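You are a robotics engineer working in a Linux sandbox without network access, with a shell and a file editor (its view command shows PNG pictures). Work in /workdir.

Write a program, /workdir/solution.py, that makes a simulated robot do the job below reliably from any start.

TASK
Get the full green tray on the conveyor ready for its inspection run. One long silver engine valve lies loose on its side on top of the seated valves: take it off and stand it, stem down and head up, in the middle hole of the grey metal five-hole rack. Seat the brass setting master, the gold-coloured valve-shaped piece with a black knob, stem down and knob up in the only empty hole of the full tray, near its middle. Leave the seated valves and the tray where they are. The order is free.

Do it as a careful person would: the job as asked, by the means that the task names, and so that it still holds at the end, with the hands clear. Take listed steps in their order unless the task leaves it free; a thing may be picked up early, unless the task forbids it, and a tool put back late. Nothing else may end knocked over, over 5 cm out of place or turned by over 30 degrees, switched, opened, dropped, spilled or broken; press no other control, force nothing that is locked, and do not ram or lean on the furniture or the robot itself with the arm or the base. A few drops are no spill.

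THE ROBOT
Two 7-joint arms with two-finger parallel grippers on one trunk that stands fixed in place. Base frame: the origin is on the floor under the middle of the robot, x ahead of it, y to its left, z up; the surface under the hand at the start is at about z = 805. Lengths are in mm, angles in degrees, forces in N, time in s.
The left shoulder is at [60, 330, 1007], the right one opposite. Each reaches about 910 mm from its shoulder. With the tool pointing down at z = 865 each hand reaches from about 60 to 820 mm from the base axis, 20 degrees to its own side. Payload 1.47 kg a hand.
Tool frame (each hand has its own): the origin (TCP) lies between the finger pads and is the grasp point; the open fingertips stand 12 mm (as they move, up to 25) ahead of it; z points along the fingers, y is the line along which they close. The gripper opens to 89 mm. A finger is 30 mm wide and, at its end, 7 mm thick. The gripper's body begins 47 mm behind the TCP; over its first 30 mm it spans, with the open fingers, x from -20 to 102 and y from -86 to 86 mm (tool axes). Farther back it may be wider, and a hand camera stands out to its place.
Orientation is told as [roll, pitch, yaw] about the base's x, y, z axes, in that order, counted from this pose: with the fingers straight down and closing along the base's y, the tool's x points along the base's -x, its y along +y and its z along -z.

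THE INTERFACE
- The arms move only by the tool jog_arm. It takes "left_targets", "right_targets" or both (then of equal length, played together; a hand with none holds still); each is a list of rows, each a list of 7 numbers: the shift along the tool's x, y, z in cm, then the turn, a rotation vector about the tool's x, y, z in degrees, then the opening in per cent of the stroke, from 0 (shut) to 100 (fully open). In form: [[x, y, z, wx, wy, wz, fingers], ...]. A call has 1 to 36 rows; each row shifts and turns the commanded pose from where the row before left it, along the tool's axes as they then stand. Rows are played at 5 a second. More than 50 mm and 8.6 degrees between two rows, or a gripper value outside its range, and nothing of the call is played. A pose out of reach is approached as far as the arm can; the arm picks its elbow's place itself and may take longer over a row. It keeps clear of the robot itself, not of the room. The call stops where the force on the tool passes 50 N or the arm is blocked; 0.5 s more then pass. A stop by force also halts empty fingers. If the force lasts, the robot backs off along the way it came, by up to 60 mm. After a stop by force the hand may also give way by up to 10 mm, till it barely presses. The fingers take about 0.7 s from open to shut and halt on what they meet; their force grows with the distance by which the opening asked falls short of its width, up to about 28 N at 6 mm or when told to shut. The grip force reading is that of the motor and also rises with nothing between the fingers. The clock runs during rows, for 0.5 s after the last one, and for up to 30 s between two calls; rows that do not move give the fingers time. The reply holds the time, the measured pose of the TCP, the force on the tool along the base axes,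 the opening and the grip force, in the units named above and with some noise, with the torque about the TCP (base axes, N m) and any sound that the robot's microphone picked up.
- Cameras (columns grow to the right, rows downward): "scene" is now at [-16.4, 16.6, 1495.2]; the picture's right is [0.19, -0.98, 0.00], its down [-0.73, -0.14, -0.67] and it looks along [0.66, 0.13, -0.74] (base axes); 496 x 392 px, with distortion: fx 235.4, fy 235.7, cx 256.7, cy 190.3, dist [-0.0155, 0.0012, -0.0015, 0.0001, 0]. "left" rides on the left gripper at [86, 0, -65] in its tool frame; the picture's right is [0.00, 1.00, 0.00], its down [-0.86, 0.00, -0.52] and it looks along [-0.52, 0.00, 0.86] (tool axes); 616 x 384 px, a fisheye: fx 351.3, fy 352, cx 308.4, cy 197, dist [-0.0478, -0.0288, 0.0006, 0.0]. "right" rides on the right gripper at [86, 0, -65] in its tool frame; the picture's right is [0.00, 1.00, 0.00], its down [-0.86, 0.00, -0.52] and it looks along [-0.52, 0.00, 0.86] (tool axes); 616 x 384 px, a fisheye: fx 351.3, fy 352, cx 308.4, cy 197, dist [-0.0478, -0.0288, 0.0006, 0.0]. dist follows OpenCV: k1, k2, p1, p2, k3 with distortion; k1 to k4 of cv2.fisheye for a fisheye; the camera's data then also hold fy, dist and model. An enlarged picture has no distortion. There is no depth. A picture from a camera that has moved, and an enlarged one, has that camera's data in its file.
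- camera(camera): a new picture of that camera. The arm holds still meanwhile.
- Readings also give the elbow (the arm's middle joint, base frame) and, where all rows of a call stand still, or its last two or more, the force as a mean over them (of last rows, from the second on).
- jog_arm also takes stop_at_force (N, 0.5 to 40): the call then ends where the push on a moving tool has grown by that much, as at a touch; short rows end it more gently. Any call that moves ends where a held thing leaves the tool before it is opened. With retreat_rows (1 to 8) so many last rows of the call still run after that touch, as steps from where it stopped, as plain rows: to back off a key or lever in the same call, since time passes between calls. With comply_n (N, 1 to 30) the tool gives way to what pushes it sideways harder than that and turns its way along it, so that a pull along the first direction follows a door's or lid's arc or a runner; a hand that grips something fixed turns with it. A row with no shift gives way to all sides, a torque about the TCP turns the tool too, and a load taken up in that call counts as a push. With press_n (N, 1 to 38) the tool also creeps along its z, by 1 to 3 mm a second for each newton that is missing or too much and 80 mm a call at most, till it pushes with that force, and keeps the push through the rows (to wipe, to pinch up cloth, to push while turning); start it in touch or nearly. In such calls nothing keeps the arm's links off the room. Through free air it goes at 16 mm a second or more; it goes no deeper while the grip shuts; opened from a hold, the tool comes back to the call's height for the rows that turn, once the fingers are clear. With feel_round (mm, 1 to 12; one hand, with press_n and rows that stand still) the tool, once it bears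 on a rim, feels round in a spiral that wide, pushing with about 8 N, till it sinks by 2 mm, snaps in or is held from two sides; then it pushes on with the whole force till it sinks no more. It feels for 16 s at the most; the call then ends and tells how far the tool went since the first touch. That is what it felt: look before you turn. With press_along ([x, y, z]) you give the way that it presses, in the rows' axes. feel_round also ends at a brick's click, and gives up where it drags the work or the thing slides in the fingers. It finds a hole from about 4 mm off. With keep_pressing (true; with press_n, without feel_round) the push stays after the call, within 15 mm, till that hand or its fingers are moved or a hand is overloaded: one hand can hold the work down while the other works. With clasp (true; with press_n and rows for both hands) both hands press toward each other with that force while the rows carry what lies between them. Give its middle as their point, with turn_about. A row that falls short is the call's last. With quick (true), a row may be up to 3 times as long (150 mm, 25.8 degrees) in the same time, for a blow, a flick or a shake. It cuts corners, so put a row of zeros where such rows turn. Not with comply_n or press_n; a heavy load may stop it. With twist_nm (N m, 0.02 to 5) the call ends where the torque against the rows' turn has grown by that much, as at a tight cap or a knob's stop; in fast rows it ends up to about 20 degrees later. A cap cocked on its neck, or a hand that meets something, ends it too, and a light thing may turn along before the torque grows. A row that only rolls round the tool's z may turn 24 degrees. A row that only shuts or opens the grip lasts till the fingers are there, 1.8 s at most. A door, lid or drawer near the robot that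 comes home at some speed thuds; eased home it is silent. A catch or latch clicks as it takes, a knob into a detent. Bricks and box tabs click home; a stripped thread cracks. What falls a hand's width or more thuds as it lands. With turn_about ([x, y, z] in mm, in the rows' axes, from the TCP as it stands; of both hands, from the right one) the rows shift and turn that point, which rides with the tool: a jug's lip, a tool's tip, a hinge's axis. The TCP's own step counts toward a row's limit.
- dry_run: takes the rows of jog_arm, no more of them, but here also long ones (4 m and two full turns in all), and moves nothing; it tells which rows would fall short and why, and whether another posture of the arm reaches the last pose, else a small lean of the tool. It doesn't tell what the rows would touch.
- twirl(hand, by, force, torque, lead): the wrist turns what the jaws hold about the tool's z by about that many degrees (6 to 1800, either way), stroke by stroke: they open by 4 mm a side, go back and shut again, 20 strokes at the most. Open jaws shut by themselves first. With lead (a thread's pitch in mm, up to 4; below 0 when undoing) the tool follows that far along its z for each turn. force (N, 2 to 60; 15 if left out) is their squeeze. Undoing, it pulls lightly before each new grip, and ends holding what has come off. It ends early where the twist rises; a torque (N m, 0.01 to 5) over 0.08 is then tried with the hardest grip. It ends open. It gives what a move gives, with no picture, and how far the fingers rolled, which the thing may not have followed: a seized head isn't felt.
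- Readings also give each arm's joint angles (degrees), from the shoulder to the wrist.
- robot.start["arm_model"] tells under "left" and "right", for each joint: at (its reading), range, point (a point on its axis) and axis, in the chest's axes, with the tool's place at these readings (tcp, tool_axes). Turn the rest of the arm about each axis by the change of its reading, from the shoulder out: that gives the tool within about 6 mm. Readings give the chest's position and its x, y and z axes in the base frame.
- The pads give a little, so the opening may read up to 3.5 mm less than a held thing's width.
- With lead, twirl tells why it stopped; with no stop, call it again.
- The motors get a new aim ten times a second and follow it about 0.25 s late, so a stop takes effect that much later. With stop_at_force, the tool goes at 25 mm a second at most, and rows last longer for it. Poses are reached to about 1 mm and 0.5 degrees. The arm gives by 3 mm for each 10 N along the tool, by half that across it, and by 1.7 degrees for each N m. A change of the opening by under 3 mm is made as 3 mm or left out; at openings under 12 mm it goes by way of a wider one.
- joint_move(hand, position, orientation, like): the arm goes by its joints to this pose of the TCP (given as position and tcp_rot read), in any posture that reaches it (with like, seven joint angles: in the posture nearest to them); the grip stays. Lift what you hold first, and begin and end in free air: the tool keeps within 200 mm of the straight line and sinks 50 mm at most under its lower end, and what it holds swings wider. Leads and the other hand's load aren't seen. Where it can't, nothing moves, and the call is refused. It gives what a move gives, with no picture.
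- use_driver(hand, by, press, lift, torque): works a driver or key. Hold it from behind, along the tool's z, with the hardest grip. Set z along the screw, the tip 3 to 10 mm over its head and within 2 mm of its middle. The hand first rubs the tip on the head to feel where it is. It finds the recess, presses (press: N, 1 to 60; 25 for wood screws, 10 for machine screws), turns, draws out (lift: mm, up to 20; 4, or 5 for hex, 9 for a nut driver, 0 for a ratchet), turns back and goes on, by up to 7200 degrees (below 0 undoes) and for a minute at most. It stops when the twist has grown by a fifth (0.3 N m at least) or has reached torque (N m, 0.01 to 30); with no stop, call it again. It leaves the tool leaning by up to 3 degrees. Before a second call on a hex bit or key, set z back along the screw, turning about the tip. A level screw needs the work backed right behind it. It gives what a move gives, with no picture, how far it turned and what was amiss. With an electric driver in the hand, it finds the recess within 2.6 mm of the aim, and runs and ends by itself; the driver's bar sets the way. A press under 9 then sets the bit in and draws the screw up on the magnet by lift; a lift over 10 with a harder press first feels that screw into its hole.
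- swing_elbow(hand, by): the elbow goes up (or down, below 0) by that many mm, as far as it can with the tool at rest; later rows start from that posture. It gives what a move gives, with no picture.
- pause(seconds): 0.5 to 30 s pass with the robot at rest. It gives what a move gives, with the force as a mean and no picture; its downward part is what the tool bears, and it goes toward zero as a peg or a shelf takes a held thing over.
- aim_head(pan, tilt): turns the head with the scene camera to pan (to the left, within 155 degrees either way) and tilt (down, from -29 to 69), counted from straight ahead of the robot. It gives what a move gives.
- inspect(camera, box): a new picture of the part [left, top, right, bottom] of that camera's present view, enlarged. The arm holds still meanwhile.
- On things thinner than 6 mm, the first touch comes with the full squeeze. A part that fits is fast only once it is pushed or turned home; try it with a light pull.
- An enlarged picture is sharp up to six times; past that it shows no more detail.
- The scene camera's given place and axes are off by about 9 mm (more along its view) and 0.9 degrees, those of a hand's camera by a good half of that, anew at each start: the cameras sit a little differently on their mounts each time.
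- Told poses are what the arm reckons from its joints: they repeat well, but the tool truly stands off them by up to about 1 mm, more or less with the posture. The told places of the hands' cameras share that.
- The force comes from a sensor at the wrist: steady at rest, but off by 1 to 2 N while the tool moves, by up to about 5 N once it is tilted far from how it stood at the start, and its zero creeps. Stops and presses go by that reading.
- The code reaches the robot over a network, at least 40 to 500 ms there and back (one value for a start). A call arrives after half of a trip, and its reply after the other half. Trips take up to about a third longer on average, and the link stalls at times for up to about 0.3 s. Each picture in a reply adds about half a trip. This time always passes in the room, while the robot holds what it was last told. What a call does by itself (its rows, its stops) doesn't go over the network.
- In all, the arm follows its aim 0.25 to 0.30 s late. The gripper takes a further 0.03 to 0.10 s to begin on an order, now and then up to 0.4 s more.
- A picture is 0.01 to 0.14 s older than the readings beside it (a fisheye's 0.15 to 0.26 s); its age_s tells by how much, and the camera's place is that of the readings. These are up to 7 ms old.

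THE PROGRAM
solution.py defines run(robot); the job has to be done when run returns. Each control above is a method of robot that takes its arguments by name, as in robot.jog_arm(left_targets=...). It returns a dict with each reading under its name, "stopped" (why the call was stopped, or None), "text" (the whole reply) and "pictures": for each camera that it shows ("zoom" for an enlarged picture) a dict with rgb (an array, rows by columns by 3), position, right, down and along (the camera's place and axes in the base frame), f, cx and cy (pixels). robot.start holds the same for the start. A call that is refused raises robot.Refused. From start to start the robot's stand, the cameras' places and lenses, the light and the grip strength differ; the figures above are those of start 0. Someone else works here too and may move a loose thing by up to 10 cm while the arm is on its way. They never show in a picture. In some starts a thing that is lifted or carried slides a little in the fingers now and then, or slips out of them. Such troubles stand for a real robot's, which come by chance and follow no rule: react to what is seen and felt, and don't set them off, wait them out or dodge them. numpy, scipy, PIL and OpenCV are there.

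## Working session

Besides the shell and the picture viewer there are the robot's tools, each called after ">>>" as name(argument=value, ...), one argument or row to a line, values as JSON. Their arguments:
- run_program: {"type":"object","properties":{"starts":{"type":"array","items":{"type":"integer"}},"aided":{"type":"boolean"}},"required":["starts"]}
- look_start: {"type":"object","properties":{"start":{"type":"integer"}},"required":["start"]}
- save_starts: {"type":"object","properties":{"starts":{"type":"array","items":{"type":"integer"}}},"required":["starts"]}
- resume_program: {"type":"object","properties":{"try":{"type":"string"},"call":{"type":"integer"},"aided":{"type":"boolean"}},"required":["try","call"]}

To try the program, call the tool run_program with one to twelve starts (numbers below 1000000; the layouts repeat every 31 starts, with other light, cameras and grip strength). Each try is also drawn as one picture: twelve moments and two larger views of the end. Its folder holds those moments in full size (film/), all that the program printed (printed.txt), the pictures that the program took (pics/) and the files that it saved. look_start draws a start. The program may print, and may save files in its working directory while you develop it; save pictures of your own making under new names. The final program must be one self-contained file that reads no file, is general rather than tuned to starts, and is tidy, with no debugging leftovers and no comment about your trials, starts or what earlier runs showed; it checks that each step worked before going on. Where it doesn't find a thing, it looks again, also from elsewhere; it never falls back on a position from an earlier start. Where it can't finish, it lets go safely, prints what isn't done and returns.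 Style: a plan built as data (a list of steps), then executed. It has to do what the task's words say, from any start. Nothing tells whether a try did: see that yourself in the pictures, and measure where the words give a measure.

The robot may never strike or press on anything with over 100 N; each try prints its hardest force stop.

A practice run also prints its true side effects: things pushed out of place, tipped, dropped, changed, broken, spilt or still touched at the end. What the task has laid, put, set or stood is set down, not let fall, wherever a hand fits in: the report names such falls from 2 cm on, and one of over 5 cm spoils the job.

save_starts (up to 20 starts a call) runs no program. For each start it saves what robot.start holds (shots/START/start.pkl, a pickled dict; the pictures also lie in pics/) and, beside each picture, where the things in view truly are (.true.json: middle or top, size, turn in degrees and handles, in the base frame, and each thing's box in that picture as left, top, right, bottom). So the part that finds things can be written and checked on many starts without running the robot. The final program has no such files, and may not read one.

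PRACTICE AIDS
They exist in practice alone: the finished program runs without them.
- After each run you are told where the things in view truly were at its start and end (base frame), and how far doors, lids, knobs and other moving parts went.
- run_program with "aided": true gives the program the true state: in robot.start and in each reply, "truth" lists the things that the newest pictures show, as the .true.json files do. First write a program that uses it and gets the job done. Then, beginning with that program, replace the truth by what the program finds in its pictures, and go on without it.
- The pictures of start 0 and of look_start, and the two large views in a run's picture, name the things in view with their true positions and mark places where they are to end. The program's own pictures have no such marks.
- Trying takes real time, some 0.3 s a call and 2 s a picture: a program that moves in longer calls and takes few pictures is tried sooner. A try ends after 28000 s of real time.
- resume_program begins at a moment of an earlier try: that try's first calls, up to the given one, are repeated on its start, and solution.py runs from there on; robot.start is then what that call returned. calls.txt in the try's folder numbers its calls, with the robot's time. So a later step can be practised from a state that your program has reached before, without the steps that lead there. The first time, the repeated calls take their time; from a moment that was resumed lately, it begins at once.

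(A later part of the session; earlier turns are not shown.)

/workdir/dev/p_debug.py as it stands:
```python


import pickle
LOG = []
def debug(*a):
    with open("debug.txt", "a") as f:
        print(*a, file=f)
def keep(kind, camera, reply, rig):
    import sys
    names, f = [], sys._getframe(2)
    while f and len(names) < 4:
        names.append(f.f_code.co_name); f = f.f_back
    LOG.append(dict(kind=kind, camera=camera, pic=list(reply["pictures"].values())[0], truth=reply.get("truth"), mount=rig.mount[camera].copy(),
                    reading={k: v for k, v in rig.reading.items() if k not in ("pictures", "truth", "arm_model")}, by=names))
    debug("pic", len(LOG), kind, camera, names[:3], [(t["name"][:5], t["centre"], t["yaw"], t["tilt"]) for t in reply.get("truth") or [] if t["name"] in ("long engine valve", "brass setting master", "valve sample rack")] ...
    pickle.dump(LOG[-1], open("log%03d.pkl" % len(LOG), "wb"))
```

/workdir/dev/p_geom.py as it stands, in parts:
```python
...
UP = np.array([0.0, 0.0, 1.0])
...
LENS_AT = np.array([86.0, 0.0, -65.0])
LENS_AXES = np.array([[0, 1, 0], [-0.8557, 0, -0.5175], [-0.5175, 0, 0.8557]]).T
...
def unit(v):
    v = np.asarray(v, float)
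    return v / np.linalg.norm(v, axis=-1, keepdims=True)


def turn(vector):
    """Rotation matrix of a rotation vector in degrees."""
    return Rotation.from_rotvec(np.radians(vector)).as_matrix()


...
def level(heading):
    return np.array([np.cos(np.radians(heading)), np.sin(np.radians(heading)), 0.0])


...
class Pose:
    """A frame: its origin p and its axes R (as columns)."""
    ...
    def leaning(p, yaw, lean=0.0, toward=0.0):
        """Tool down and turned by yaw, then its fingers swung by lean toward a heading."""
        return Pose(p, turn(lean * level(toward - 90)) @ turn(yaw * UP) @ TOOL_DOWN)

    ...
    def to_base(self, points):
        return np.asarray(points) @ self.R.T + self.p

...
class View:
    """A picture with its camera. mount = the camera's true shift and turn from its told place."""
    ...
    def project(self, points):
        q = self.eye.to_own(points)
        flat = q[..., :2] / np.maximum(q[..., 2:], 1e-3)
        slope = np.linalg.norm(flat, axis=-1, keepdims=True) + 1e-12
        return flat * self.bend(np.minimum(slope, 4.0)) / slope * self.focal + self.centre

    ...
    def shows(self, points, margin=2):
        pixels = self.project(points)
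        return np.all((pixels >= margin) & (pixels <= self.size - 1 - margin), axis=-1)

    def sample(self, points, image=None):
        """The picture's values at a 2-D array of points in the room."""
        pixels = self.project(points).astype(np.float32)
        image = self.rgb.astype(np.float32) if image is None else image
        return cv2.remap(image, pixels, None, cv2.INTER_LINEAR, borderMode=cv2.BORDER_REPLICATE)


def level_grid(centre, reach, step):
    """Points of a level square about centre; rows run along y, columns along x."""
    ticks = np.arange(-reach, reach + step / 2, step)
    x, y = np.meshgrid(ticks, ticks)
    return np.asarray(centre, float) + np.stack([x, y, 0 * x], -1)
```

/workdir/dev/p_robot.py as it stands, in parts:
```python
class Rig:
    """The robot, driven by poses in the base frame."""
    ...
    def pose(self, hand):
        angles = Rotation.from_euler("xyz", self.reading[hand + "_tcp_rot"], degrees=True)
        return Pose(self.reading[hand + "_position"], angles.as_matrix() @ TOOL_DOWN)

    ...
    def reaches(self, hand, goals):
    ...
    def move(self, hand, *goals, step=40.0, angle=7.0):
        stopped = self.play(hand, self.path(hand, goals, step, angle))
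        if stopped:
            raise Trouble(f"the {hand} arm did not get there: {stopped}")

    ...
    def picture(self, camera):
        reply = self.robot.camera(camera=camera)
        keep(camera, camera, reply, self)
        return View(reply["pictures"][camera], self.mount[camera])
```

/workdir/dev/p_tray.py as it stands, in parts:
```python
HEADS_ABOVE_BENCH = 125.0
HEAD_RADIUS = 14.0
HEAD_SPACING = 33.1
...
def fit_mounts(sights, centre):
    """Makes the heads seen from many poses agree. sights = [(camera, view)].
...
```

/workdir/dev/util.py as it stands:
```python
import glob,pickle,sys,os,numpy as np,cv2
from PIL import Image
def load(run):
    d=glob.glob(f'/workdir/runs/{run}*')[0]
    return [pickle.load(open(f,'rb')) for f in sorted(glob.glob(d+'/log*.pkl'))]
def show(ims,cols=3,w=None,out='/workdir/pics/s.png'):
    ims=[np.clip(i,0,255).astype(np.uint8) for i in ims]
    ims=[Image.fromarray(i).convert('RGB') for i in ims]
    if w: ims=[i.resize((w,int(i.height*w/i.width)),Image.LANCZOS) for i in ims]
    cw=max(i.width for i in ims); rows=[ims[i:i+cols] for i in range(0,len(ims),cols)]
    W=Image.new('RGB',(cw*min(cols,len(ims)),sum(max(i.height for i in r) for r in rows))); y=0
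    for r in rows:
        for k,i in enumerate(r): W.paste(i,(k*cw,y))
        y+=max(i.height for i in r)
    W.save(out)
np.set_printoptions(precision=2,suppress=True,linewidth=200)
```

```bash
cd /workdir/dev && cat > t4.py <<'E'
from util import *
exec(open('p_geom.py').read()+open('p_tray.py').read())
ims=[]
for run,o in(('006_start2',[-50,-50,0]),('006_start0',[0,0,0])):
  L=load(run); o=np.array(o); c=o+[820,180,930]
  S=[(l['camera'],View(l['pic'])) for l in L if l['camera']!='scene']
  m,heads,mis,pl=fit_mounts(S,c)
  for cam in('left','right'):
    vs=[v for k,v in S if k==cam]; v=vs[0]
    im=np.mean([v.rgb for v in vs],0)*1.8
    R=v.told.R@LENS_AXES.T; tool=Pose(v.told.p-R@LENS_AT,R)
    K=4; big=cv2.resize(np.clip(im,0,255).astype(np.uint8),None,fx=K,fy=K,interpolation=cv2.INTER_CUBIC)
    for s in(-1,1):
      for y in(44.4,51.4):
        pts=np.array([[15,s*y,-28],[15,s*y,12],[-15,s*y,12],[-15,s*y,-28]])
        pts=np.vstack([np.linspace(a,b,10) for a,b in zip(pts,pts[1:])])
        for p in v.project(tool.to_base(pts)): cv2.circle(big,tuple(((p+.5)*K-.5).round().astype(int).tolist()),1,(255,0,0) if y<50 else (0,255,255),-1)
    ims+= [big[240*K:,80*K:200*K],big[240*K:,400*K:520*K]]
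show(ims,4)
E
python3 t4.py
```

```text
(no output)
```

View /workdir/pics/s.png

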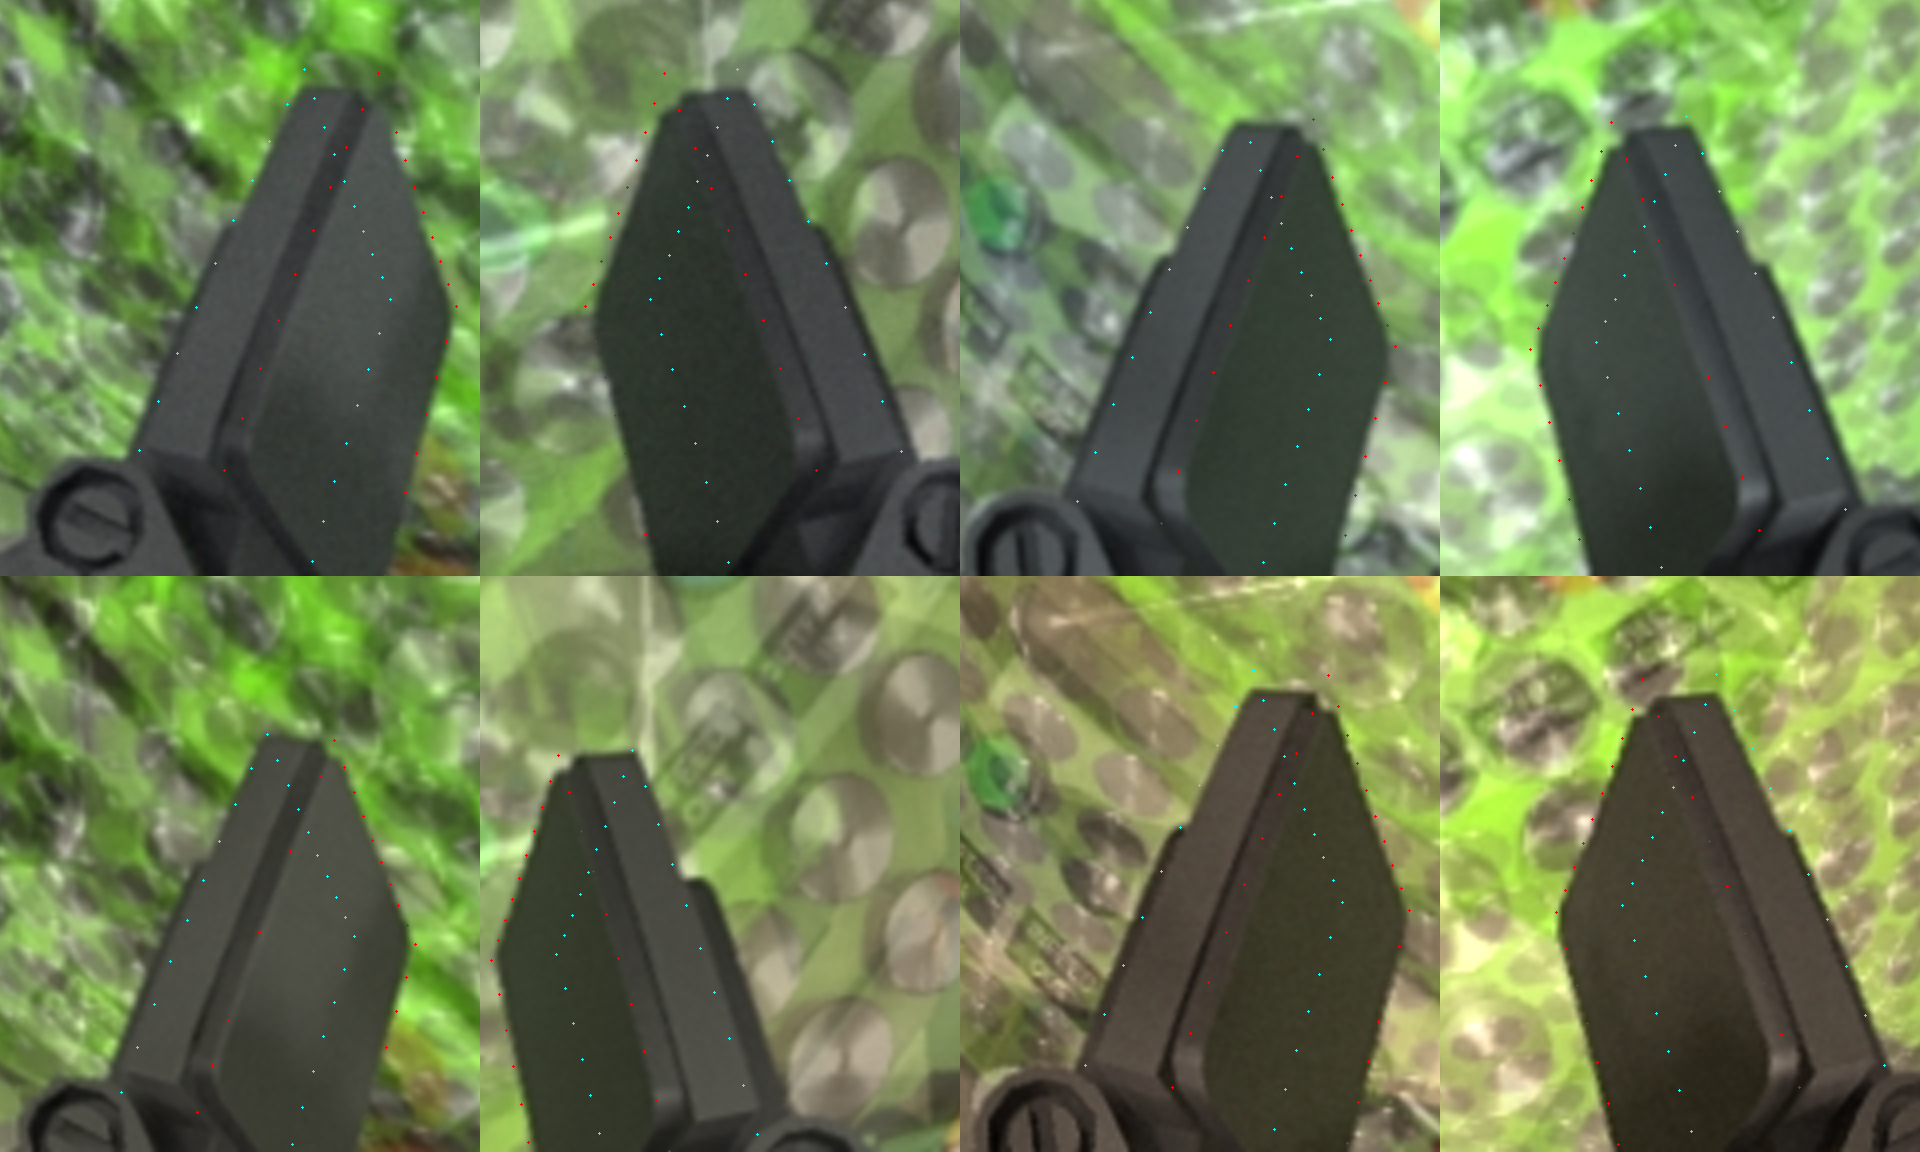

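```bash
cd /workdir/dev && cat >> p_robot.py <<'E'

    def close_up(self, camera, points, margin=12.0):
        """An enlarged picture that holds these points, with some mm round them."""
        wide = self.lens(camera)
        pixels = wide.project(points)
        half = np.ptp(pixels, axis=0).max() / 2
        half += margin * wide.focal[0] / np.linalg.norm(np.mean(points, 0) - wide.eye.p)
        half = np.clip(half, 52, wide.size.min() / 2)
        middle = np.clip((pixels.min(0) + pixels.max(0)) / 2, half, wide.size - half)
        reply = self.robot.inspect(camera=camera, box=[int(v) for v in (*(middle - half), *(middle + half))])
        keep("zoom", camera, reply, self)
        return View(reply["pictures"]["zoom"], self.mount[camera])

    def lens(self, hand):
        """The geometry of a hand's camera where it now stands, without a new picture."""
        tool = self.pose(hand)
        right, down, along = (tool.R @ LENS_AXES).T
        placed = dict(self.robot.start["pictures"][hand], position=tool.to_base(LENS_AT),
                      right=right, down=down, along=along)
        return View(placed, self.mount[hand])


def looking(eye, target, fingers_side):
    """The tool pose whose camera looks from eye at target, with the fingers to that side."""
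    along = unit(np.subtract(target, eye))
    right = unit(np.cross(fingers_side, along))
    R = np.column_stack([right, np.cross(along, right), along]) @ LENS_AXES.T
    return Pose(eye - R @ LENS_AT, R)
E
cat > probe.py <<'E'


def run(robot):
    rig = Rig(robot)
    T = {t["name"]: t for t in robot.start["truth"]}
    M = np.array(T["brass setting master"]["centre"])
    o = M - [360, 220, 814]
    P = lambda x, y, z, *a: Pose.leaning(o + [x, y, z], *a)
    rig.move("right", Pose.leaning([330, -330, 1130], -45))
    S = []
    for g in [P(600, 200, 1090, 20), P(640, 260, 1070, 90, 20, -10), P(720, 150, 1070, 180, 50, 0), P(720, 100, 1070, 250, 30, 0), P(640, 150, 1080, 320, 0, 0)]:
        if rig.reaches("left", [g]):
            rig.move("left", g); S.append(("left", rig.picture("left")))
    V = o + [[715, 45, 933], [825, 45, 944]]
    for g in [P(760, 60, 1050, 180, 35, 0), P(720, 130, 1040, 130, 45, -30)]:
        if rig.reaches("left", [g]):
            rig.move("left", g); rig.close_up("left", V); rig.close_up("left", V[1:]); rig.close_up("left", o + [[772, 138, 925]])
    rig.move("left", P(400, 220, 1100, 180))
    MM = M + [[0, -60, 7], [0, 60, -7]]
    rig.move("left", looking(M + [0, -35, 180], M + [0, -35, 0], [0, 1, 0])); rig.close_up("left", MM); rig.close_up("left", MM[:1] + [0, 22, 0])
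    rig.move("left", Pose.leaning([330, 400, 1130], 90))
    for g in [P(580, 0, 1110, 10), P(620, 0, 1110, -60, 30, 90), P(700, 80, 1100, -150, 55, 30), P(680, 80, 1100, -230, 25, 30), P(600, -30, 1100, -280)]:
        if rig.reaches("right", [g]):
            rig.move("right", g); S.append(("right", rig.picture("right")))
    K = o + [315, -275, 848]
    rig.move("right", P(400, -250, 1130, -280))
    rig.move("right", looking(K + [0, 0, 230], K, [0, 1, 0])); rig.close_up("right", [K + [0, 110, 0], K - [0, 110, 0]]); rig.close_up("right", [K])
    rig.move("right", P(400, -275, 1100, -180))
    rig.close_up("right", [K + [0, 110, 0], K - [0, 110, 0]]); rig.close_up("right", [K])
    rig.move("right", P(450, -200, 1100, -180))
    rig.close_up("right", [K + [0, 110, 0], K - [0, 110, 0]]); rig.close_up("right", [K])
E
cat p_geom.py p_robot.py p_debug.py probe.py > ../solution.py
```

```text
(no output)
```

>>> run_program(
  starts=[5],
  aided=true,
)

```text
start 5: the program ran to its end; ended at 74 s after 56 calls; force stops 0; side effects: none; picture: runs/007_start5/film.png
truly, at the start (base frame, mm): long engine valve middle [720.0, -5.0, 938.0], turned 180.0 degrees; third rack hole top [265.0, -325.0, 813.0], turned 0.0 degrees; brass setting master middle [310.0, 170.0, 814.0], turned 0.0 degrees; gauge power button middle [405.0, -227.0, 857.0], slid to -0.0 (shut 0.0, open 4.0); gauge set button middle [405.0, -273.0, 857.0], slid to -0.0 (shut 0.0, open 4.0); conveyor emergency stop middle [522.0, -100.0, 893.0], slid to 0.0 (shut 0.0, open 8.0); leak tester flap middle [523.0, -410.0, 1016.0], turned to 100.0 degrees (shut 0.0, open 100.0); power switch middle [528.0, -40.0, 872.0], turned to 90.0 degrees (shut 0.0, open 90.0); valve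 sample rack middle [265.0, -325.0, 826.0], turned 0.0 degrees; outfeed out button middle [528.0, 110.0, 865.0], slid to -0.0 (shut 0.0, open 4.0); belt stop button middle [528.0, 65.0, 865.0], slid to -0.0 (shut 0.0, open 4.0); outfeed in button middle [528.0, 155.0, 865.0], slid to -0.0 (shut 0.0, open 4.0); tray clamp switch middle [528.0, 15.0, 872.0], turned to 0.0 degrees (shut 0.0, open 90.0); infeed out button middle [528.0, 200.0, 865.0], slid to -0.0 (shut 0.0, open 4.0); engine valve middle [629.0, 88.0, 882.0], turned 0.0 degrees; engine valve middle [629.0, 135.0, 882.0], turned 0.0 degrees
truly, at the end (base frame, mm): long engine valve middle [720.0, -5.0, 938.0], turned 180.0 degrees; third rack hole top [265.0, -325.0, 813.0], turned 0.0 degrees; brass setting master middle [310.0, 170.0, 814.0], turned 0.0 degrees; leak tester flap middle [523.0, -410.0, 1016.0], turned to 100.0 degrees (shut 0.0, open 100.0); gauge power button middle [405.0, -227.0, 857.0], slid to -0.0 (shut 0.0, open 4.0); gauge set button middle [405.0, -273.0, 857.0], slid to -0.0 (shut 0.0, open 4.0); conveyor emergency stop middle [522.0, -100.0, 893.0], slid to 0.0 (shut 0.0, open 8.0); leak test button middle [395.0, -440.0, 851.0], slid to -0.0 (shut 0.0, open 4.0); valve sample rack middle [265.0, -325.0, 826.0], turned 0.0 degrees; power switch middle [528.0, -40.0, 872.0], turned to 90.0 degrees (shut 0.0, open 90.0); first clamp rod middle [546.0, 437.0, 874.0], slid to -0.0 (shut 0.0, open 32.0); engine valve middle [629.0, -53.0, 882.0], turned 0.0 degrees; engine valve middle [652.0, -76.0, 882.0], turned 0.0 degrees; infeed in button middle [528.0, 245.0, 865.0], slid to -0.0 (shut 0.0, open 4.0); tray clamp switch middle [528.0, 15.0, 872.0], turned to 0.0 degrees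 (shut 0.0, open 90.0); engine valve middle [629.0, 370.0, 882.0], turned 0.0 degrees
truly, parts that move: gauge power button slides from 0 (shut) to 4 (open) mm: -0 at the start, -0 to -0 on the way, -0 at the end; gauge set button slides from 0 (shut) to 4 (open) mm: -0 at the start, -0 to -0 on the way, -0 at the end; conveyor emergency stop slides from 0 (shut) to 8 (open) mm: 0 at the start, 0 to 0 on the way, 0 at the end; leak tester flap turns from 0 (shut) to 100 (open) degrees: 100 at the start, 100 to 100 on the way, 100 at the end; power switch turns from 0 (shut) to 90 (open) degrees: 90 at the start, 90 to 90 on the way, 90 at the end; outfeed out button slides from 0 (shut) to 4 (open) mm: -0 at the start, -0 to -0 on the way, -0 at the end; belt stop button slides from 0 (shut) to 4 (open) mm: -0 at the start, -0 to -0 on the way, -0 at the end; outfeed in button slides from 0 (shut) to 4 (open) mm: -0 at the start, -0 to -0 on the way, -0 at the end
```

```bash
cd /workdir/dev && grep -v "every row" ../runs/007_start5/debug.txt | grep -v "^pic" | grep -v "None $" | cut -c1-250; cat > t5.py <<'E'
from util import *
exec(open('p_geom.py').read()+open('p_tray.py').read())
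L=load('007_start5'); o=np.array([-50,-50,0]); c=o+[820,180,930]
S=[(l['camera'],View(l['pic'])) for l in L if l['kind']!='zoom']
m,heads,mis,pl=fit_mounts(S,c); print(m,heads[0,2],mis)
for p in pl:
    q=(p-o)[:,:2]; i=np.round((q[:,0]-678.8)/23.3); j=np.round((q[:,1]-138.25)/23.5)
    e=q-np.c_[678.8+23.3*i,138.25+23.5*j]; print('   ',len(p),e.mean(0),e.std(0))
Z=[View(l['pic'],m[l['camera']]) for l in L if l['kind']=='zoom']
pickle.dump(m,open('m7.pkl','wb'))
show([z.rgb*1.3 for z in Z],5,390)
E
python3 t5.py
```

```text
{'left': array([  0.18,  -3.47, -14.17,   0.73,  -0.45,  -0.58]), 'right': array([ 0.95,  2.65, -9.34,  0.16,  0.08, -0.06])} 929.145336524242 0.500535317849214
    23 [-1.93 -0.34] [0.64 0.39]
    35 [-1.23 -0.01] [0.3  0.27]
    78 [-1.89  0.05] [0.53 0.53]
    36 [-1.94  0.44] [0.36 0.49]
    34 [-1.2   0.26] [0.33 0.46]
    14 [-0.82  0.72] [0.18 0.36]
    40 [-0.85  0.07] [0.47 0.5 ]
    83 [-1.26  0.14] [0.35 0.42]
    46 [-0.95  1.15] [0.32 0.3 ]
    18 [-2.27 -1.11] [0.75 0.26]
```

View /workdir/pics/s.png

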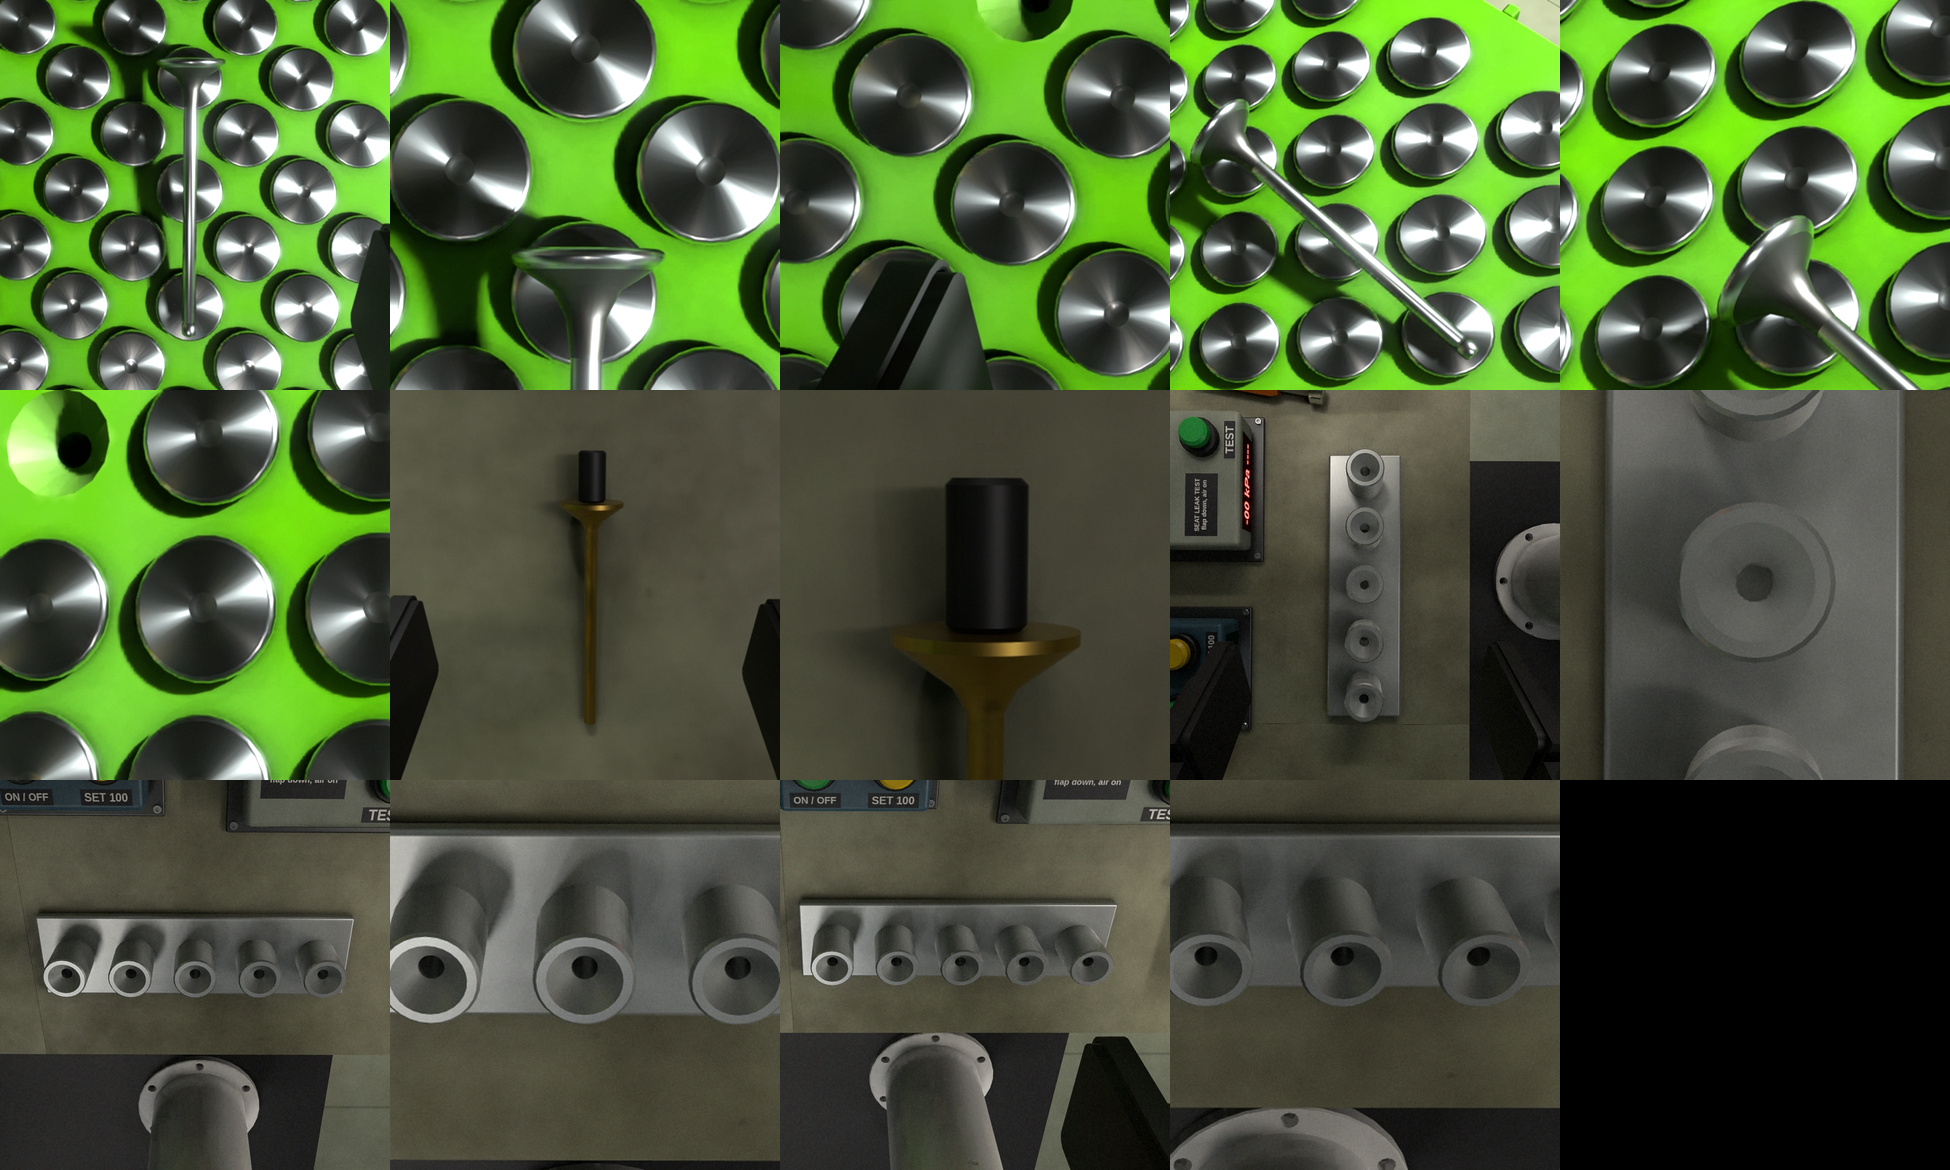

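```bash
cd /workdir/dev && cat > t6.py <<'E'
from util import *
exec(open('p_geom.py').read()+open('p_tray.py').read())
L=load('007_start5'); m=pickle.load(open('m7.pkl','rb'))
Z=[View(l['pic'],m[l['camera']]) for l in L if l['kind']=='zoom']
def rect(v,O,a,b,ra,rb,K,gain=1.5):
    s=np.arange(ra[0],ra[1],1/K); t=np.arange(rb[0],rb[1],1/K)
    G=np.array(O)+s[None,:,None]*np.array(a)+t[:,None,None]*np.array(b)
    im=np.clip(v.sample(G)*gain,0,255).astype(np.uint8).copy()
    for x in range(int(np.ceil(ra[0]/5))*5,ra[1],5):
        X=int((x-ra[0])*K); cv2.line(im,(X,0),(X,12),(255,255,0),1); im[::6,X]=(255,0,0)
        if x%10==0: cv2.putText(im,str(x),(X+2,24),0,.4,(255,255,0))
    for y in range(int(np.ceil(rb[0]/5))*5,rb[1],5):
        Y=int((y-rb[0])*K); im[Y,::6]=(255,0,0); cv2.putText(im,str(y),(2,Y),0,.4,(255,255,0))
    return im
t=np.radians(6.7); d=np.array([0,np.cos(t),-np.sin(t)]); A=np.array([310,170,814.4])-35*d
a=rect(Z[6],A,d,[1,0,0],(-32,105),(-18,18),10,2.2)
t=np.radians(5.9); d=np.array([-np.cos(t),0,-np.sin(t)]); A=np.array([720,-5,938.3])-55*d
b=rect(Z[0],A,d,[0,1,0],(-12,125),(-18,18),10,1)
c=rect(Z[12],[265,-325,848],[0,1,0],[1,0,0],(-120,120),(-25,25),5.7,1.8)
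show([a,b,c],1)
E
python3 t6.py
```

```text
(no output)
```

View /workdir/pics/s.png

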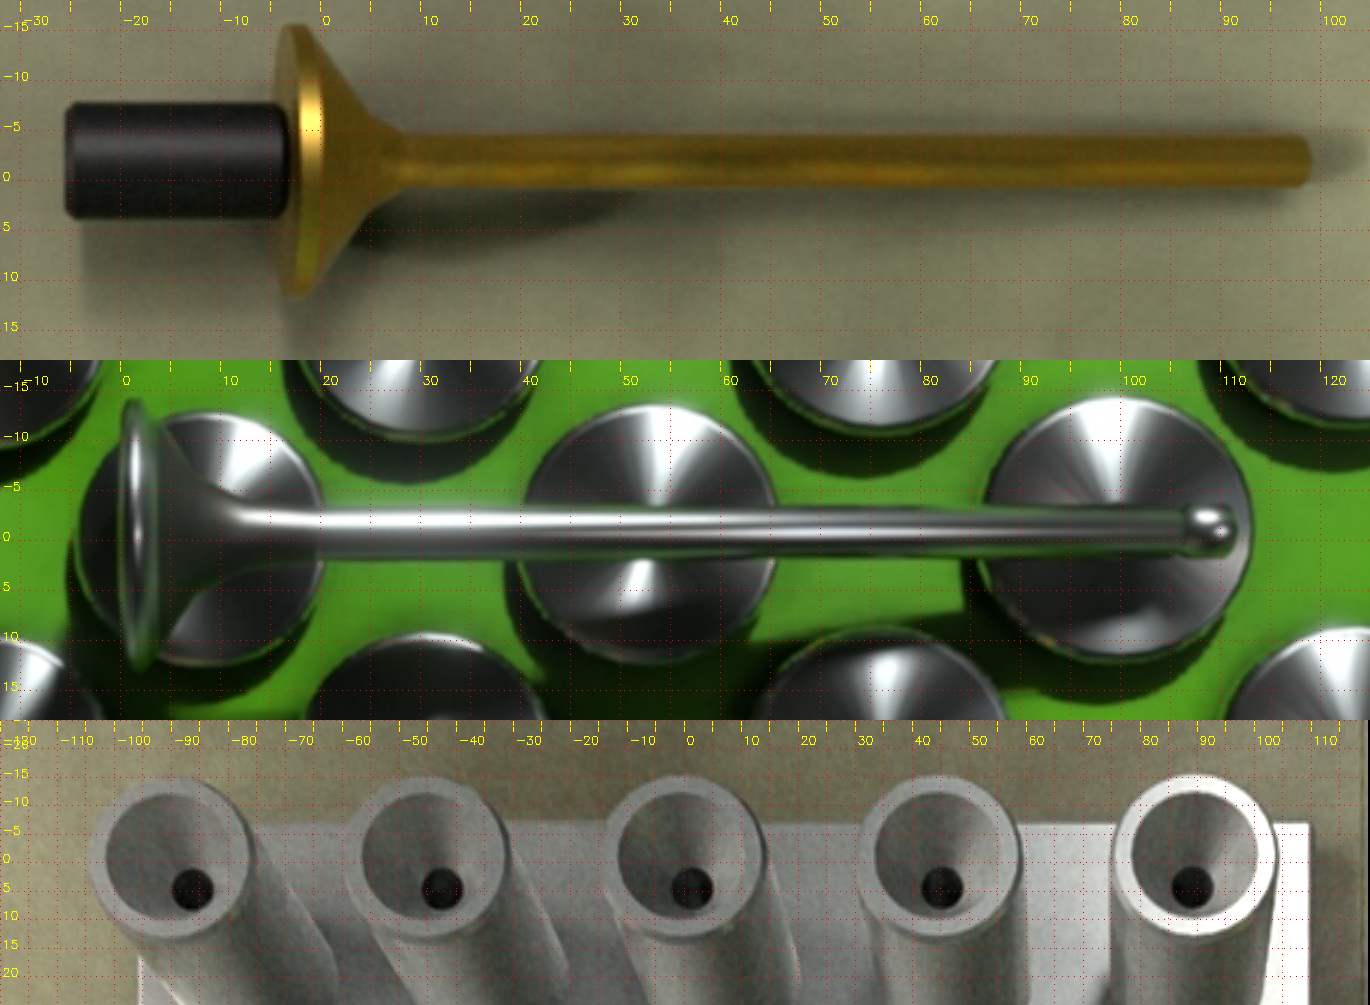

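```bash
cd /workdir/dev && cat > p_outline.py <<'E'


def edge_field(rgb, blur, faint):
    """Per pixel, the doubled angle of the edge's normal as a vector; its length says how clear it is."""
    image = np.log(cv2.GaussianBlur(rgb.astype(np.float32), (0, 0), blur) + 12)
    grey = image.mean(2, keepdims=True)
    image = 0.6 * grey + 1.5 * (image - grey)
    gx, gy = (cv2.Sobel(image, cv2.CV_32F, *order) * blur / 8 for order in ((1, 0), (0, 1)))
    xx, yy, xy = (gx * gx).sum(2), (gy * gy).sum(2), (gx * gy).sum(2)
    return np.dstack([xx - yy, 2 * xy]) / (xx + yy + faint ** 2)[..., None]


def doubled_normal(dx, dy):
    return np.stack([dy * dy - dx * dx, -2 * dx * dy], -1) / (dx * dx + dy * dy + 1e-12)[..., None]


def agreement(view, field, points, tangents):
    """How well each point of each outline lies on an edge that runs its way (-1 to 1)."""
    pixels = view.project(points)
    step = view.project(points + 0.1 * tangents) - pixels
    found = cv2.remap(field, pixels.astype(np.float32), None, cv2.INTER_LINEAR)
    return (found * doubled_normal(step[..., 0], step[..., 1])).sum(-1)


def fit_outline(views, outline, near, spans, faint):
    """The numbers x within +-spans for which outline(x, eye) best lies on the views' edges.

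    Returns x and the mean agreement in the view that agrees least."""
    spans = np.array(spans, float)
    best = np.zeros(len(spans))
    for size, reach, crowd in ((1.0, spans, 50), (0.3, np.minimum(spans, 2.0), 14)):
        fields = []
        for view in views:
            per_mm = view.focal[0] / np.linalg.norm(near - view.eye.p)
            field = edge_field(view.rgb, max(0.9, 0.4 * size * per_mm), faint)
            fields.append(cv2.GaussianBlur(field, (0, 0), 0.6 * size * per_mm))

        def scores(x):
            return [agreement(view, field, *outline(x, view.eye.p)).mean(1)
                    for view, field in zip(views, fields)]

        best = optimize.differential_evolution(
            lambda x: -np.mean(scores(x.T), 0), np.column_stack([best - reach, best + reach]), x0=best,
            popsize=crowd, maxiter=28, tol=0, mutation=(0.3, 0.9), recombination=0.9, polish=False,
            vectorized=True, updating="deferred", seed=1).x
    return best, float(np.min(scores(best[None])))


def spot(view, centre, reach, outline_at, headings, faint, allowed, count):
    """Places and headings on a level at which outline_at(heading) fits best, best first."""
    step = 1.0
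    grid = level_grid(centre, reach, step)
    field = edge_field(view.sample(grid), 0.9, faint) * view.shows(grid)[..., None]
    field = cv2.GaussianBlur(field.astype(np.float32), (0, 0), 0.8)
    maps = []
    for heading in headings:
        points, tangents = outline_at(heading)
        half = int(np.abs(points[:, :2]).max() / step) + 2
        cells = np.round(points[:, :2] / step).astype(int) + half
        kernel = np.zeros((2 * half + 1, 2 * half + 1, 2), np.float32)
        np.add.at(kernel, (cells[:, 1], cells[:, 0]), doubled_normal(*tangents.T[:2]) / len(points))
        maps.append(sum(cv2.filter2D(field[..., k], -1, kernel[..., k], borderType=cv2.BORDER_CONSTANT)
                        for k in range(2)))
    score = np.max(maps, 0) * allowed(grid)
    peaks = np.argwhere((score == ndimage.maximum_filter(score, 15)) & (score > 0))
    peaks = sorted(peaks, key=lambda cell: -score[tuple(cell)])[:count]
    return [(grid[i, j], headings[np.argmax([m[i, j] for m in maps])], score[i, j]) for i, j in peaks]


class Part:
    """A valve-shaped part. Its profile gives radii along the axis, from the head's face to the tip."""

    def __init__(self, name, profile, knob, brass):
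        self.name, self.knob, self.brass = name, knob, brass
        along, radius = np.array(profile, float).T
        self.length = along[-1]
        s = np.r_[np.arange(3.0, 12.0, 1.5), np.arange(12.0, self.length, 3.0)]
        r = np.interp(s, along, radius)
        slope = np.interp(s + 0.5, along, radius) - np.interp(s - 0.5, along, radius)
        self.sides = np.column_stack([s, r, slope])
        self.rings = [(0.0, HEAD_RADIUS, -1, 16), (2.0, HEAD_RADIUS, 1, 12), (self.length, radius[-1], 1, 6)]
        if knob:
            self.sides = np.vstack([self.sides, [(s, KNOB_RADIUS, 0) for s in np.arange(2 - knob, -2, 3.0)]])
            self.rings.append((-knob, KNOB_RADIUS, -1, 8))

    def outline(self, face, axis, eye):
        """Points and tangents of the silhouettes seen from eye, for n faces and axes (n x 3)."""
        ahead = ((eye - face) * axis).sum(1, keepdims=True)
        toward = eye - face - ahead * axis
        distance = np.linalg.norm(toward, axis=1, keepdims=True)
        toward = toward / distance
        frame = np.stack([axis, toward, np.cross(axis, toward)], 1)
        points, tangents = [], []
        s, r, slope = self.sides.T
        cos = np.clip((r + slope * (ahead - s)) / distance, -1, 1)
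        for sin in (np.sqrt(1 - cos ** 2), -np.sqrt(1 - cos ** 2)):
            points.append(np.stack([s + 0 * cos, r * cos, r * sin], -1))
            tangents.append(np.stack([1 + 0 * cos, slope * cos, slope * sin], -1))
        for s, r, facing, count in self.rings:
            half = np.arcsin(np.linspace(-0.97, 0.97, count))
            cos = np.where((ahead - s) * facing > 0, -1, 1) * np.cos(half)
            sin = np.sin(half) + 0 * cos
            points.append(np.stack([s + 0 * cos, r * cos, r * sin], -1))
            tangents.append(np.stack([0 * cos, -sin, cos], -1))
        return face[:, None] + np.hstack(points) @ frame, np.hstack(tangents) @ frame

    def lying(self, middle, heading):
        """The part at rest on a level top, its middle over this point of the top."""
        slope = np.arctan((HEAD_RADIUS - STEM_RADIUS) / (self.length - 2))
        axis = np.cos(slope) * level(heading) - np.sin(slope) * UP
        return Lie(self, middle - level(heading) * self.length / 2 + (HEAD_RADIUS + 0.3) * UP, axis)


class Lie:
    """Where a part is: the middle of its head's face, and the direction to its tip."""

    def __init__(self, part, face, axis):
        self.part, self.face, self.axis = part, np.array(face, float), unit(axis)

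    def at(self, s):
        return self.face + np.multiply.outer(s, self.axis)

    @property
    def tip(self):
        return self.at(self.part.length)

    @property
    def ends(self):
        return self.at([-self.part.knob, self.part.length])

    def refined(self, views, side, spans):
        """The best fit near this one, and its agreement.

        spans: how far the part may be off along its axis, to that side and across both."""
        side = unit(side - np.dot(side, self.axis) * self.axis)
        frame = np.array([self.axis, side, np.cross(self.axis, side)])

        def moved(x):
            face = self.face + x[:, :3] @ frame
            return face, unit(self.tip + np.column_stack([x[:, 0], x[:, 3:]]) @ frame - face)

        x, score = fit_outline(views, lambda x, eye: self.part.outline(*moved(x), eye),
                               self.ends.mean(0), spans, PART_EDGE)
        face, axis = moved(x[None])
        return Lie(self.part, face[0], axis[0]), score


class Seat:
    """A funnelled hole, known by the level circles round it: (offset from its mouth, radius)."""

    def __init__(self, mouth, circles, faint):
        self.mouth, self.circles, self.faint = np.array(mouth, float), circles, faint

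    def outline(self):
        """Points, counted from the mouth, and tangents."""
        spokes = level(np.arange(0, 360, 15.0))
        points = np.vstack([offset + radius * spokes for offset, radius in self.circles])
        return points, np.tile(np.cross(UP, spokes), (len(self.circles), 1))

    def refined(self, views, span):
        points, tangents = self.outline()

        def outline(x, eye):
            swing = np.cross(UP, points) * x[:, 3, None, None] / 100
            return self.mouth + x[:, None, :3] + points + swing, tangents

        height = 5.0 if len(views) > 1 else 0.01
        x, score = fit_outline(views, outline, self.mouth, [span, span, height, 5.0], self.faint)
        R = turn(np.degrees(x[3] / 100) * UP)
        return Seat(self.mouth + x[:3], [(R @ offset, r) for offset, r in self.circles], self.faint), score


def rack_seat(mouth, heading):
    posts = [k * POST_SPACING * level(heading) for k in range(-2, 3)]
    circles = [(post, radius) for post in posts for radius in (11.5, 14.5)]
    return Seat(mouth, circles + [(post - 8 * UP, 3.75) for post in posts], RACK_EDGE)


POST_SPACING = 45.0
RACK_HEIGHT = 43.0
KNOB_RADIUS = 5.9
STEM_RADIUS = 2.5
PART_EDGE = 0.03
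RACK_EDGE = 0.012
VALVE = Part("long valve", [(2, 13.5), (3.5, 11), (7.5, 6), (12, 3.5), (18, 2.6), (110, 2.5)], 0.0, False)
MASTER = Part("brass master", [(2.2, 13.5), (7.5, 4.5), (12, 2.5), (100, 2.5)], 22.0, True)
E
sed -i 's/^HEAD_RADIUS = 14.0/HEAD_RADIUS = 13.6/' p_tray.py
python3 - <<'E'
s=open('/workdir/dev/p_geom.py').read()
s=s.replace('''    return np.array([np.cos(np.radians(heading)), np.sin(np.radians(heading)), 0.0])''','''    angle = np.radians(heading)
    return np.stack([np.cos(angle), np.sin(angle), 0 * angle], -1)''')
open('/workdir/dev/p_geom.py','w').write(s)
E
cat >> util.py <<'E'
def overlay(v,P,gain=1.4,col=(255,0,0),K=1):
    im=np.clip(v.rgb*float(gain),0,255).astype(np.uint8).copy()
    if K>1: im=cv2.resize(im,None,fx=K,fy=K,interpolation=cv2.INTER_CUBIC)
    for p in v.project(P.reshape(-1,3)):
        if np.abs(p).max()<3000: cv2.circle(im,tuple(((p+.5)*K-.5).round().astype(int).tolist()),2,col,-1)
    return im
def lie_pts(l,v): return l.part.outline(l.face[None],l.axis[None],v.eye.p)[0]
E
cat > t7.py <<'E'
from util import *
import time
exec(''.join(open(f'p_{n}.py').read() for n in('geom','tray','outline')))
L=load('007_start5'); m=pickle.load(open('m7.pkl','rb'))
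Z=[View(l['pic'],m[l['camera']]) for l in L if l['kind']=='zoom']
W=[View(l['pic'],m[l['camera']]) for l in L if l['kind']!='zoom']
def flat(part):
    def f(h):
        l=part.lying(np.zeros(3),h); P,T=part.outline(l.face[None],l.axis[None],np.array([0,0,3000.])); return P[0],T[0]
    return f
for v in W[:5]+W[7:8]:
    t=time.time()
    c=spot(v,[770,130,938],260,flat(VALVE),np.arange(0,360,4.),PART_EDGE,lambda g:1,4)
    print([(p[:2].tolist(),float(h),round(float(s),2)) for p,h,s in c],round(time.time()-t,1))
ims=[]
for off in([0,0,0],[4,-3,2],[-5,5,-3]):
    t=time.time()
    l,s=VALVE.lying(np.array([720,-5,930.])+off,180+off[0]).refined([Z[0],Z[3]],UP,[8,6,8,6,8]); print(l.face,l.tip,s,time.time()-t)
ims+=[overlay(v,lie_pts(l,v)) for v in(Z[0],Z[3])]
for off in([30,20,0],[0,47,0],[20,-23,0]):
    print('wrong',VALVE.lying(np.array([720,-5,930.])+off,180).refined([Z[0],Z[3]],UP,[8,6,8,6,8])[1])
print('flipped',VALVE.lying(np.array([720,-5,930.]),0).refined([Z[0],Z[3]],UP,[8,6,8,6,8])[1])
l,s=MASTER.lying(np.array([310,185,805.]),92).refined([Z[6]],UP,[8,.1,8,.1,8]); print(l.face,l.tip,s); ims.append(overlay(Z[6],lie_pts(l,Z[6])))
for v in (Z[8],Z[10],Z[12]):
    t=time.time()
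    c=spot(v,[265,-300,848],200,lambda h:rack_seat([0,0,0],h).outline(),np.arange(0,180,2.),RACK_EDGE,lambda g:1,4)
    print([(p[:2].tolist(),float(h),round(float(s),2)) for p,h,s in c],round(time.time()-t,1))
r,s=rack_seat([268,-322,848],91).refined([Z[10],Z[12]],6); print(r.mouth,s)
r,s=rack_seat([268,-322,848],91).refined([Z[11],Z[13]],6); print(r.mouth,s)
ims+=[overlay(v,r.mouth+r.outline()[0]) for v in(Z[10],Z[13])]
hole=np.array([722,88.25,929]); 
for dz in(-3,-5,-7):
  for rad in (10.5,11.5):
    q=Seat(hole,[(np.array([0,0,dz]),rad)],PART_EDGE).refined([Z[5]],4); print(dz,rad,q[0].mouth,q[1])
q=Seat(hole,[(np.array([a*23.3,b*23.5,0]),13.3) for a,b in((1,1),(-1,1),(-2,0),(0,2),(-2,2))],PART_EDGE).refined([Z[5]],4); print(q[0].mouth,q[1])
ims.append(overlay(Z[5],q[0].mouth+q[0].outline()[0]))
show(ims,3)
E
python3 t7.py
```

```text
[([982.0, -32.0], 156.0, 0.55), ([939.0, -99.0], 4.0, 0.53), ([609.0, 218.0], 92.0, 0.52), ([830.0, -95.0], 180.0, 0.49)] 12.7
[([1013.0, 62.0], 264.0, 0.57), ([1011.0, 282.0], 96.0, 0.55), ([562.0, 173.0], 272.0, 0.55), ([1005.0, 124.0], 76.0, 0.54)] 12.3
[([997.0, 1.0], 272.0, 0.58), ([1004.0, -49.0], 92.0, 0.55), ([606.0, 327.0], 80.0, 0.49), ([1003.0, 339.0], 272.0, 0.49)] 13.8
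[([1008.0, -52.0], 92.0, 0.61), ([526.0, 38.0], 88.0, 0.58), ([589.0, 61.0], 92.0, 0.58), ([610.0, 198.0], 276.0, 0.54)] 12.3
[([1015.0, 177.0], 92.0, 0.56), ([609.0, 221.0], 92.0, 0.52), ([662.0, -10.0], 8.0, 0.52), ([1002.0, 176.0], 92.0, 0.51)] 12.9
[([607.0, 221.0], 88.0, 0.63), ([607.0, 204.0], 92.0, 0.55), ([1000.0, -47.0], 92.0, 0.53), ([1000.0, 0.0], 268.0, 0.52)] 10.5
[774.45  -5.21 942.59] [665.    -5.74 931.57] 0.6749628251869549 1.0624160766601562
[774.45  -5.21 942.51] [665.    -5.75 931.55] 0.6756848461239127 1.083489179611206
[777.52  -5.82 937.73] [667.58  -5.4  934.21] 0.5931985272488548 1.4161581993103027
wrong 0.09822832564036199
wrong 0.06667894582121389
wrong 0.11664072594324229
flipped 0.41048483095163085
[308.05 131.82 819.1 ] [308.08 231.23 808.19] 0.8046618543352606
[([264.0, -324.0], 90.0, 0.52), ([263.0, -368.0], 90.0, 0.46), ([264.0, -280.0], 90.0, 0.42), ([263.0, -413.0], 90.0, 0.38)] 7.1
[([265.0, -327.0], 88.0, 0.49), ([264.0, -371.0], 88.0, 0.4), ([267.0, -281.0], 90.0, 0.39), ([267.0, -237.0], 90.0, 0.31)] 7.1
[([263.0, -326.0], 90.0, 0.52), ([263.0, -281.0], 90.0, 0.41), ([263.0, -371.0], 90.0, 0.41), ([263.0, -416.0], 90.0, 0.31)] 7.1
[ 263.81 -325.7   847.67] 0.8543828146682964
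[ 263.16 -325.73  847.26] 0.38574075426966975
-3 10.5 [718.64  86.41 928.99] 0.23161875295000653
-3 11.5 [719.49  86.96 929.01] 0.2976382602543511
-5 10.5 [719.59  86.06 929.01] 0.2118294705730035
-5 11.5 [720.27  87.14 929.01] 0.2888982807451876
-7 10.5 [719.76  86.25 928.99] 0.21096048051169125
-7 11.5 [720.69  87.48 929.  ] 0.2814247048533738
[720.67  88.24 928.99] 0.3326013074599724
```

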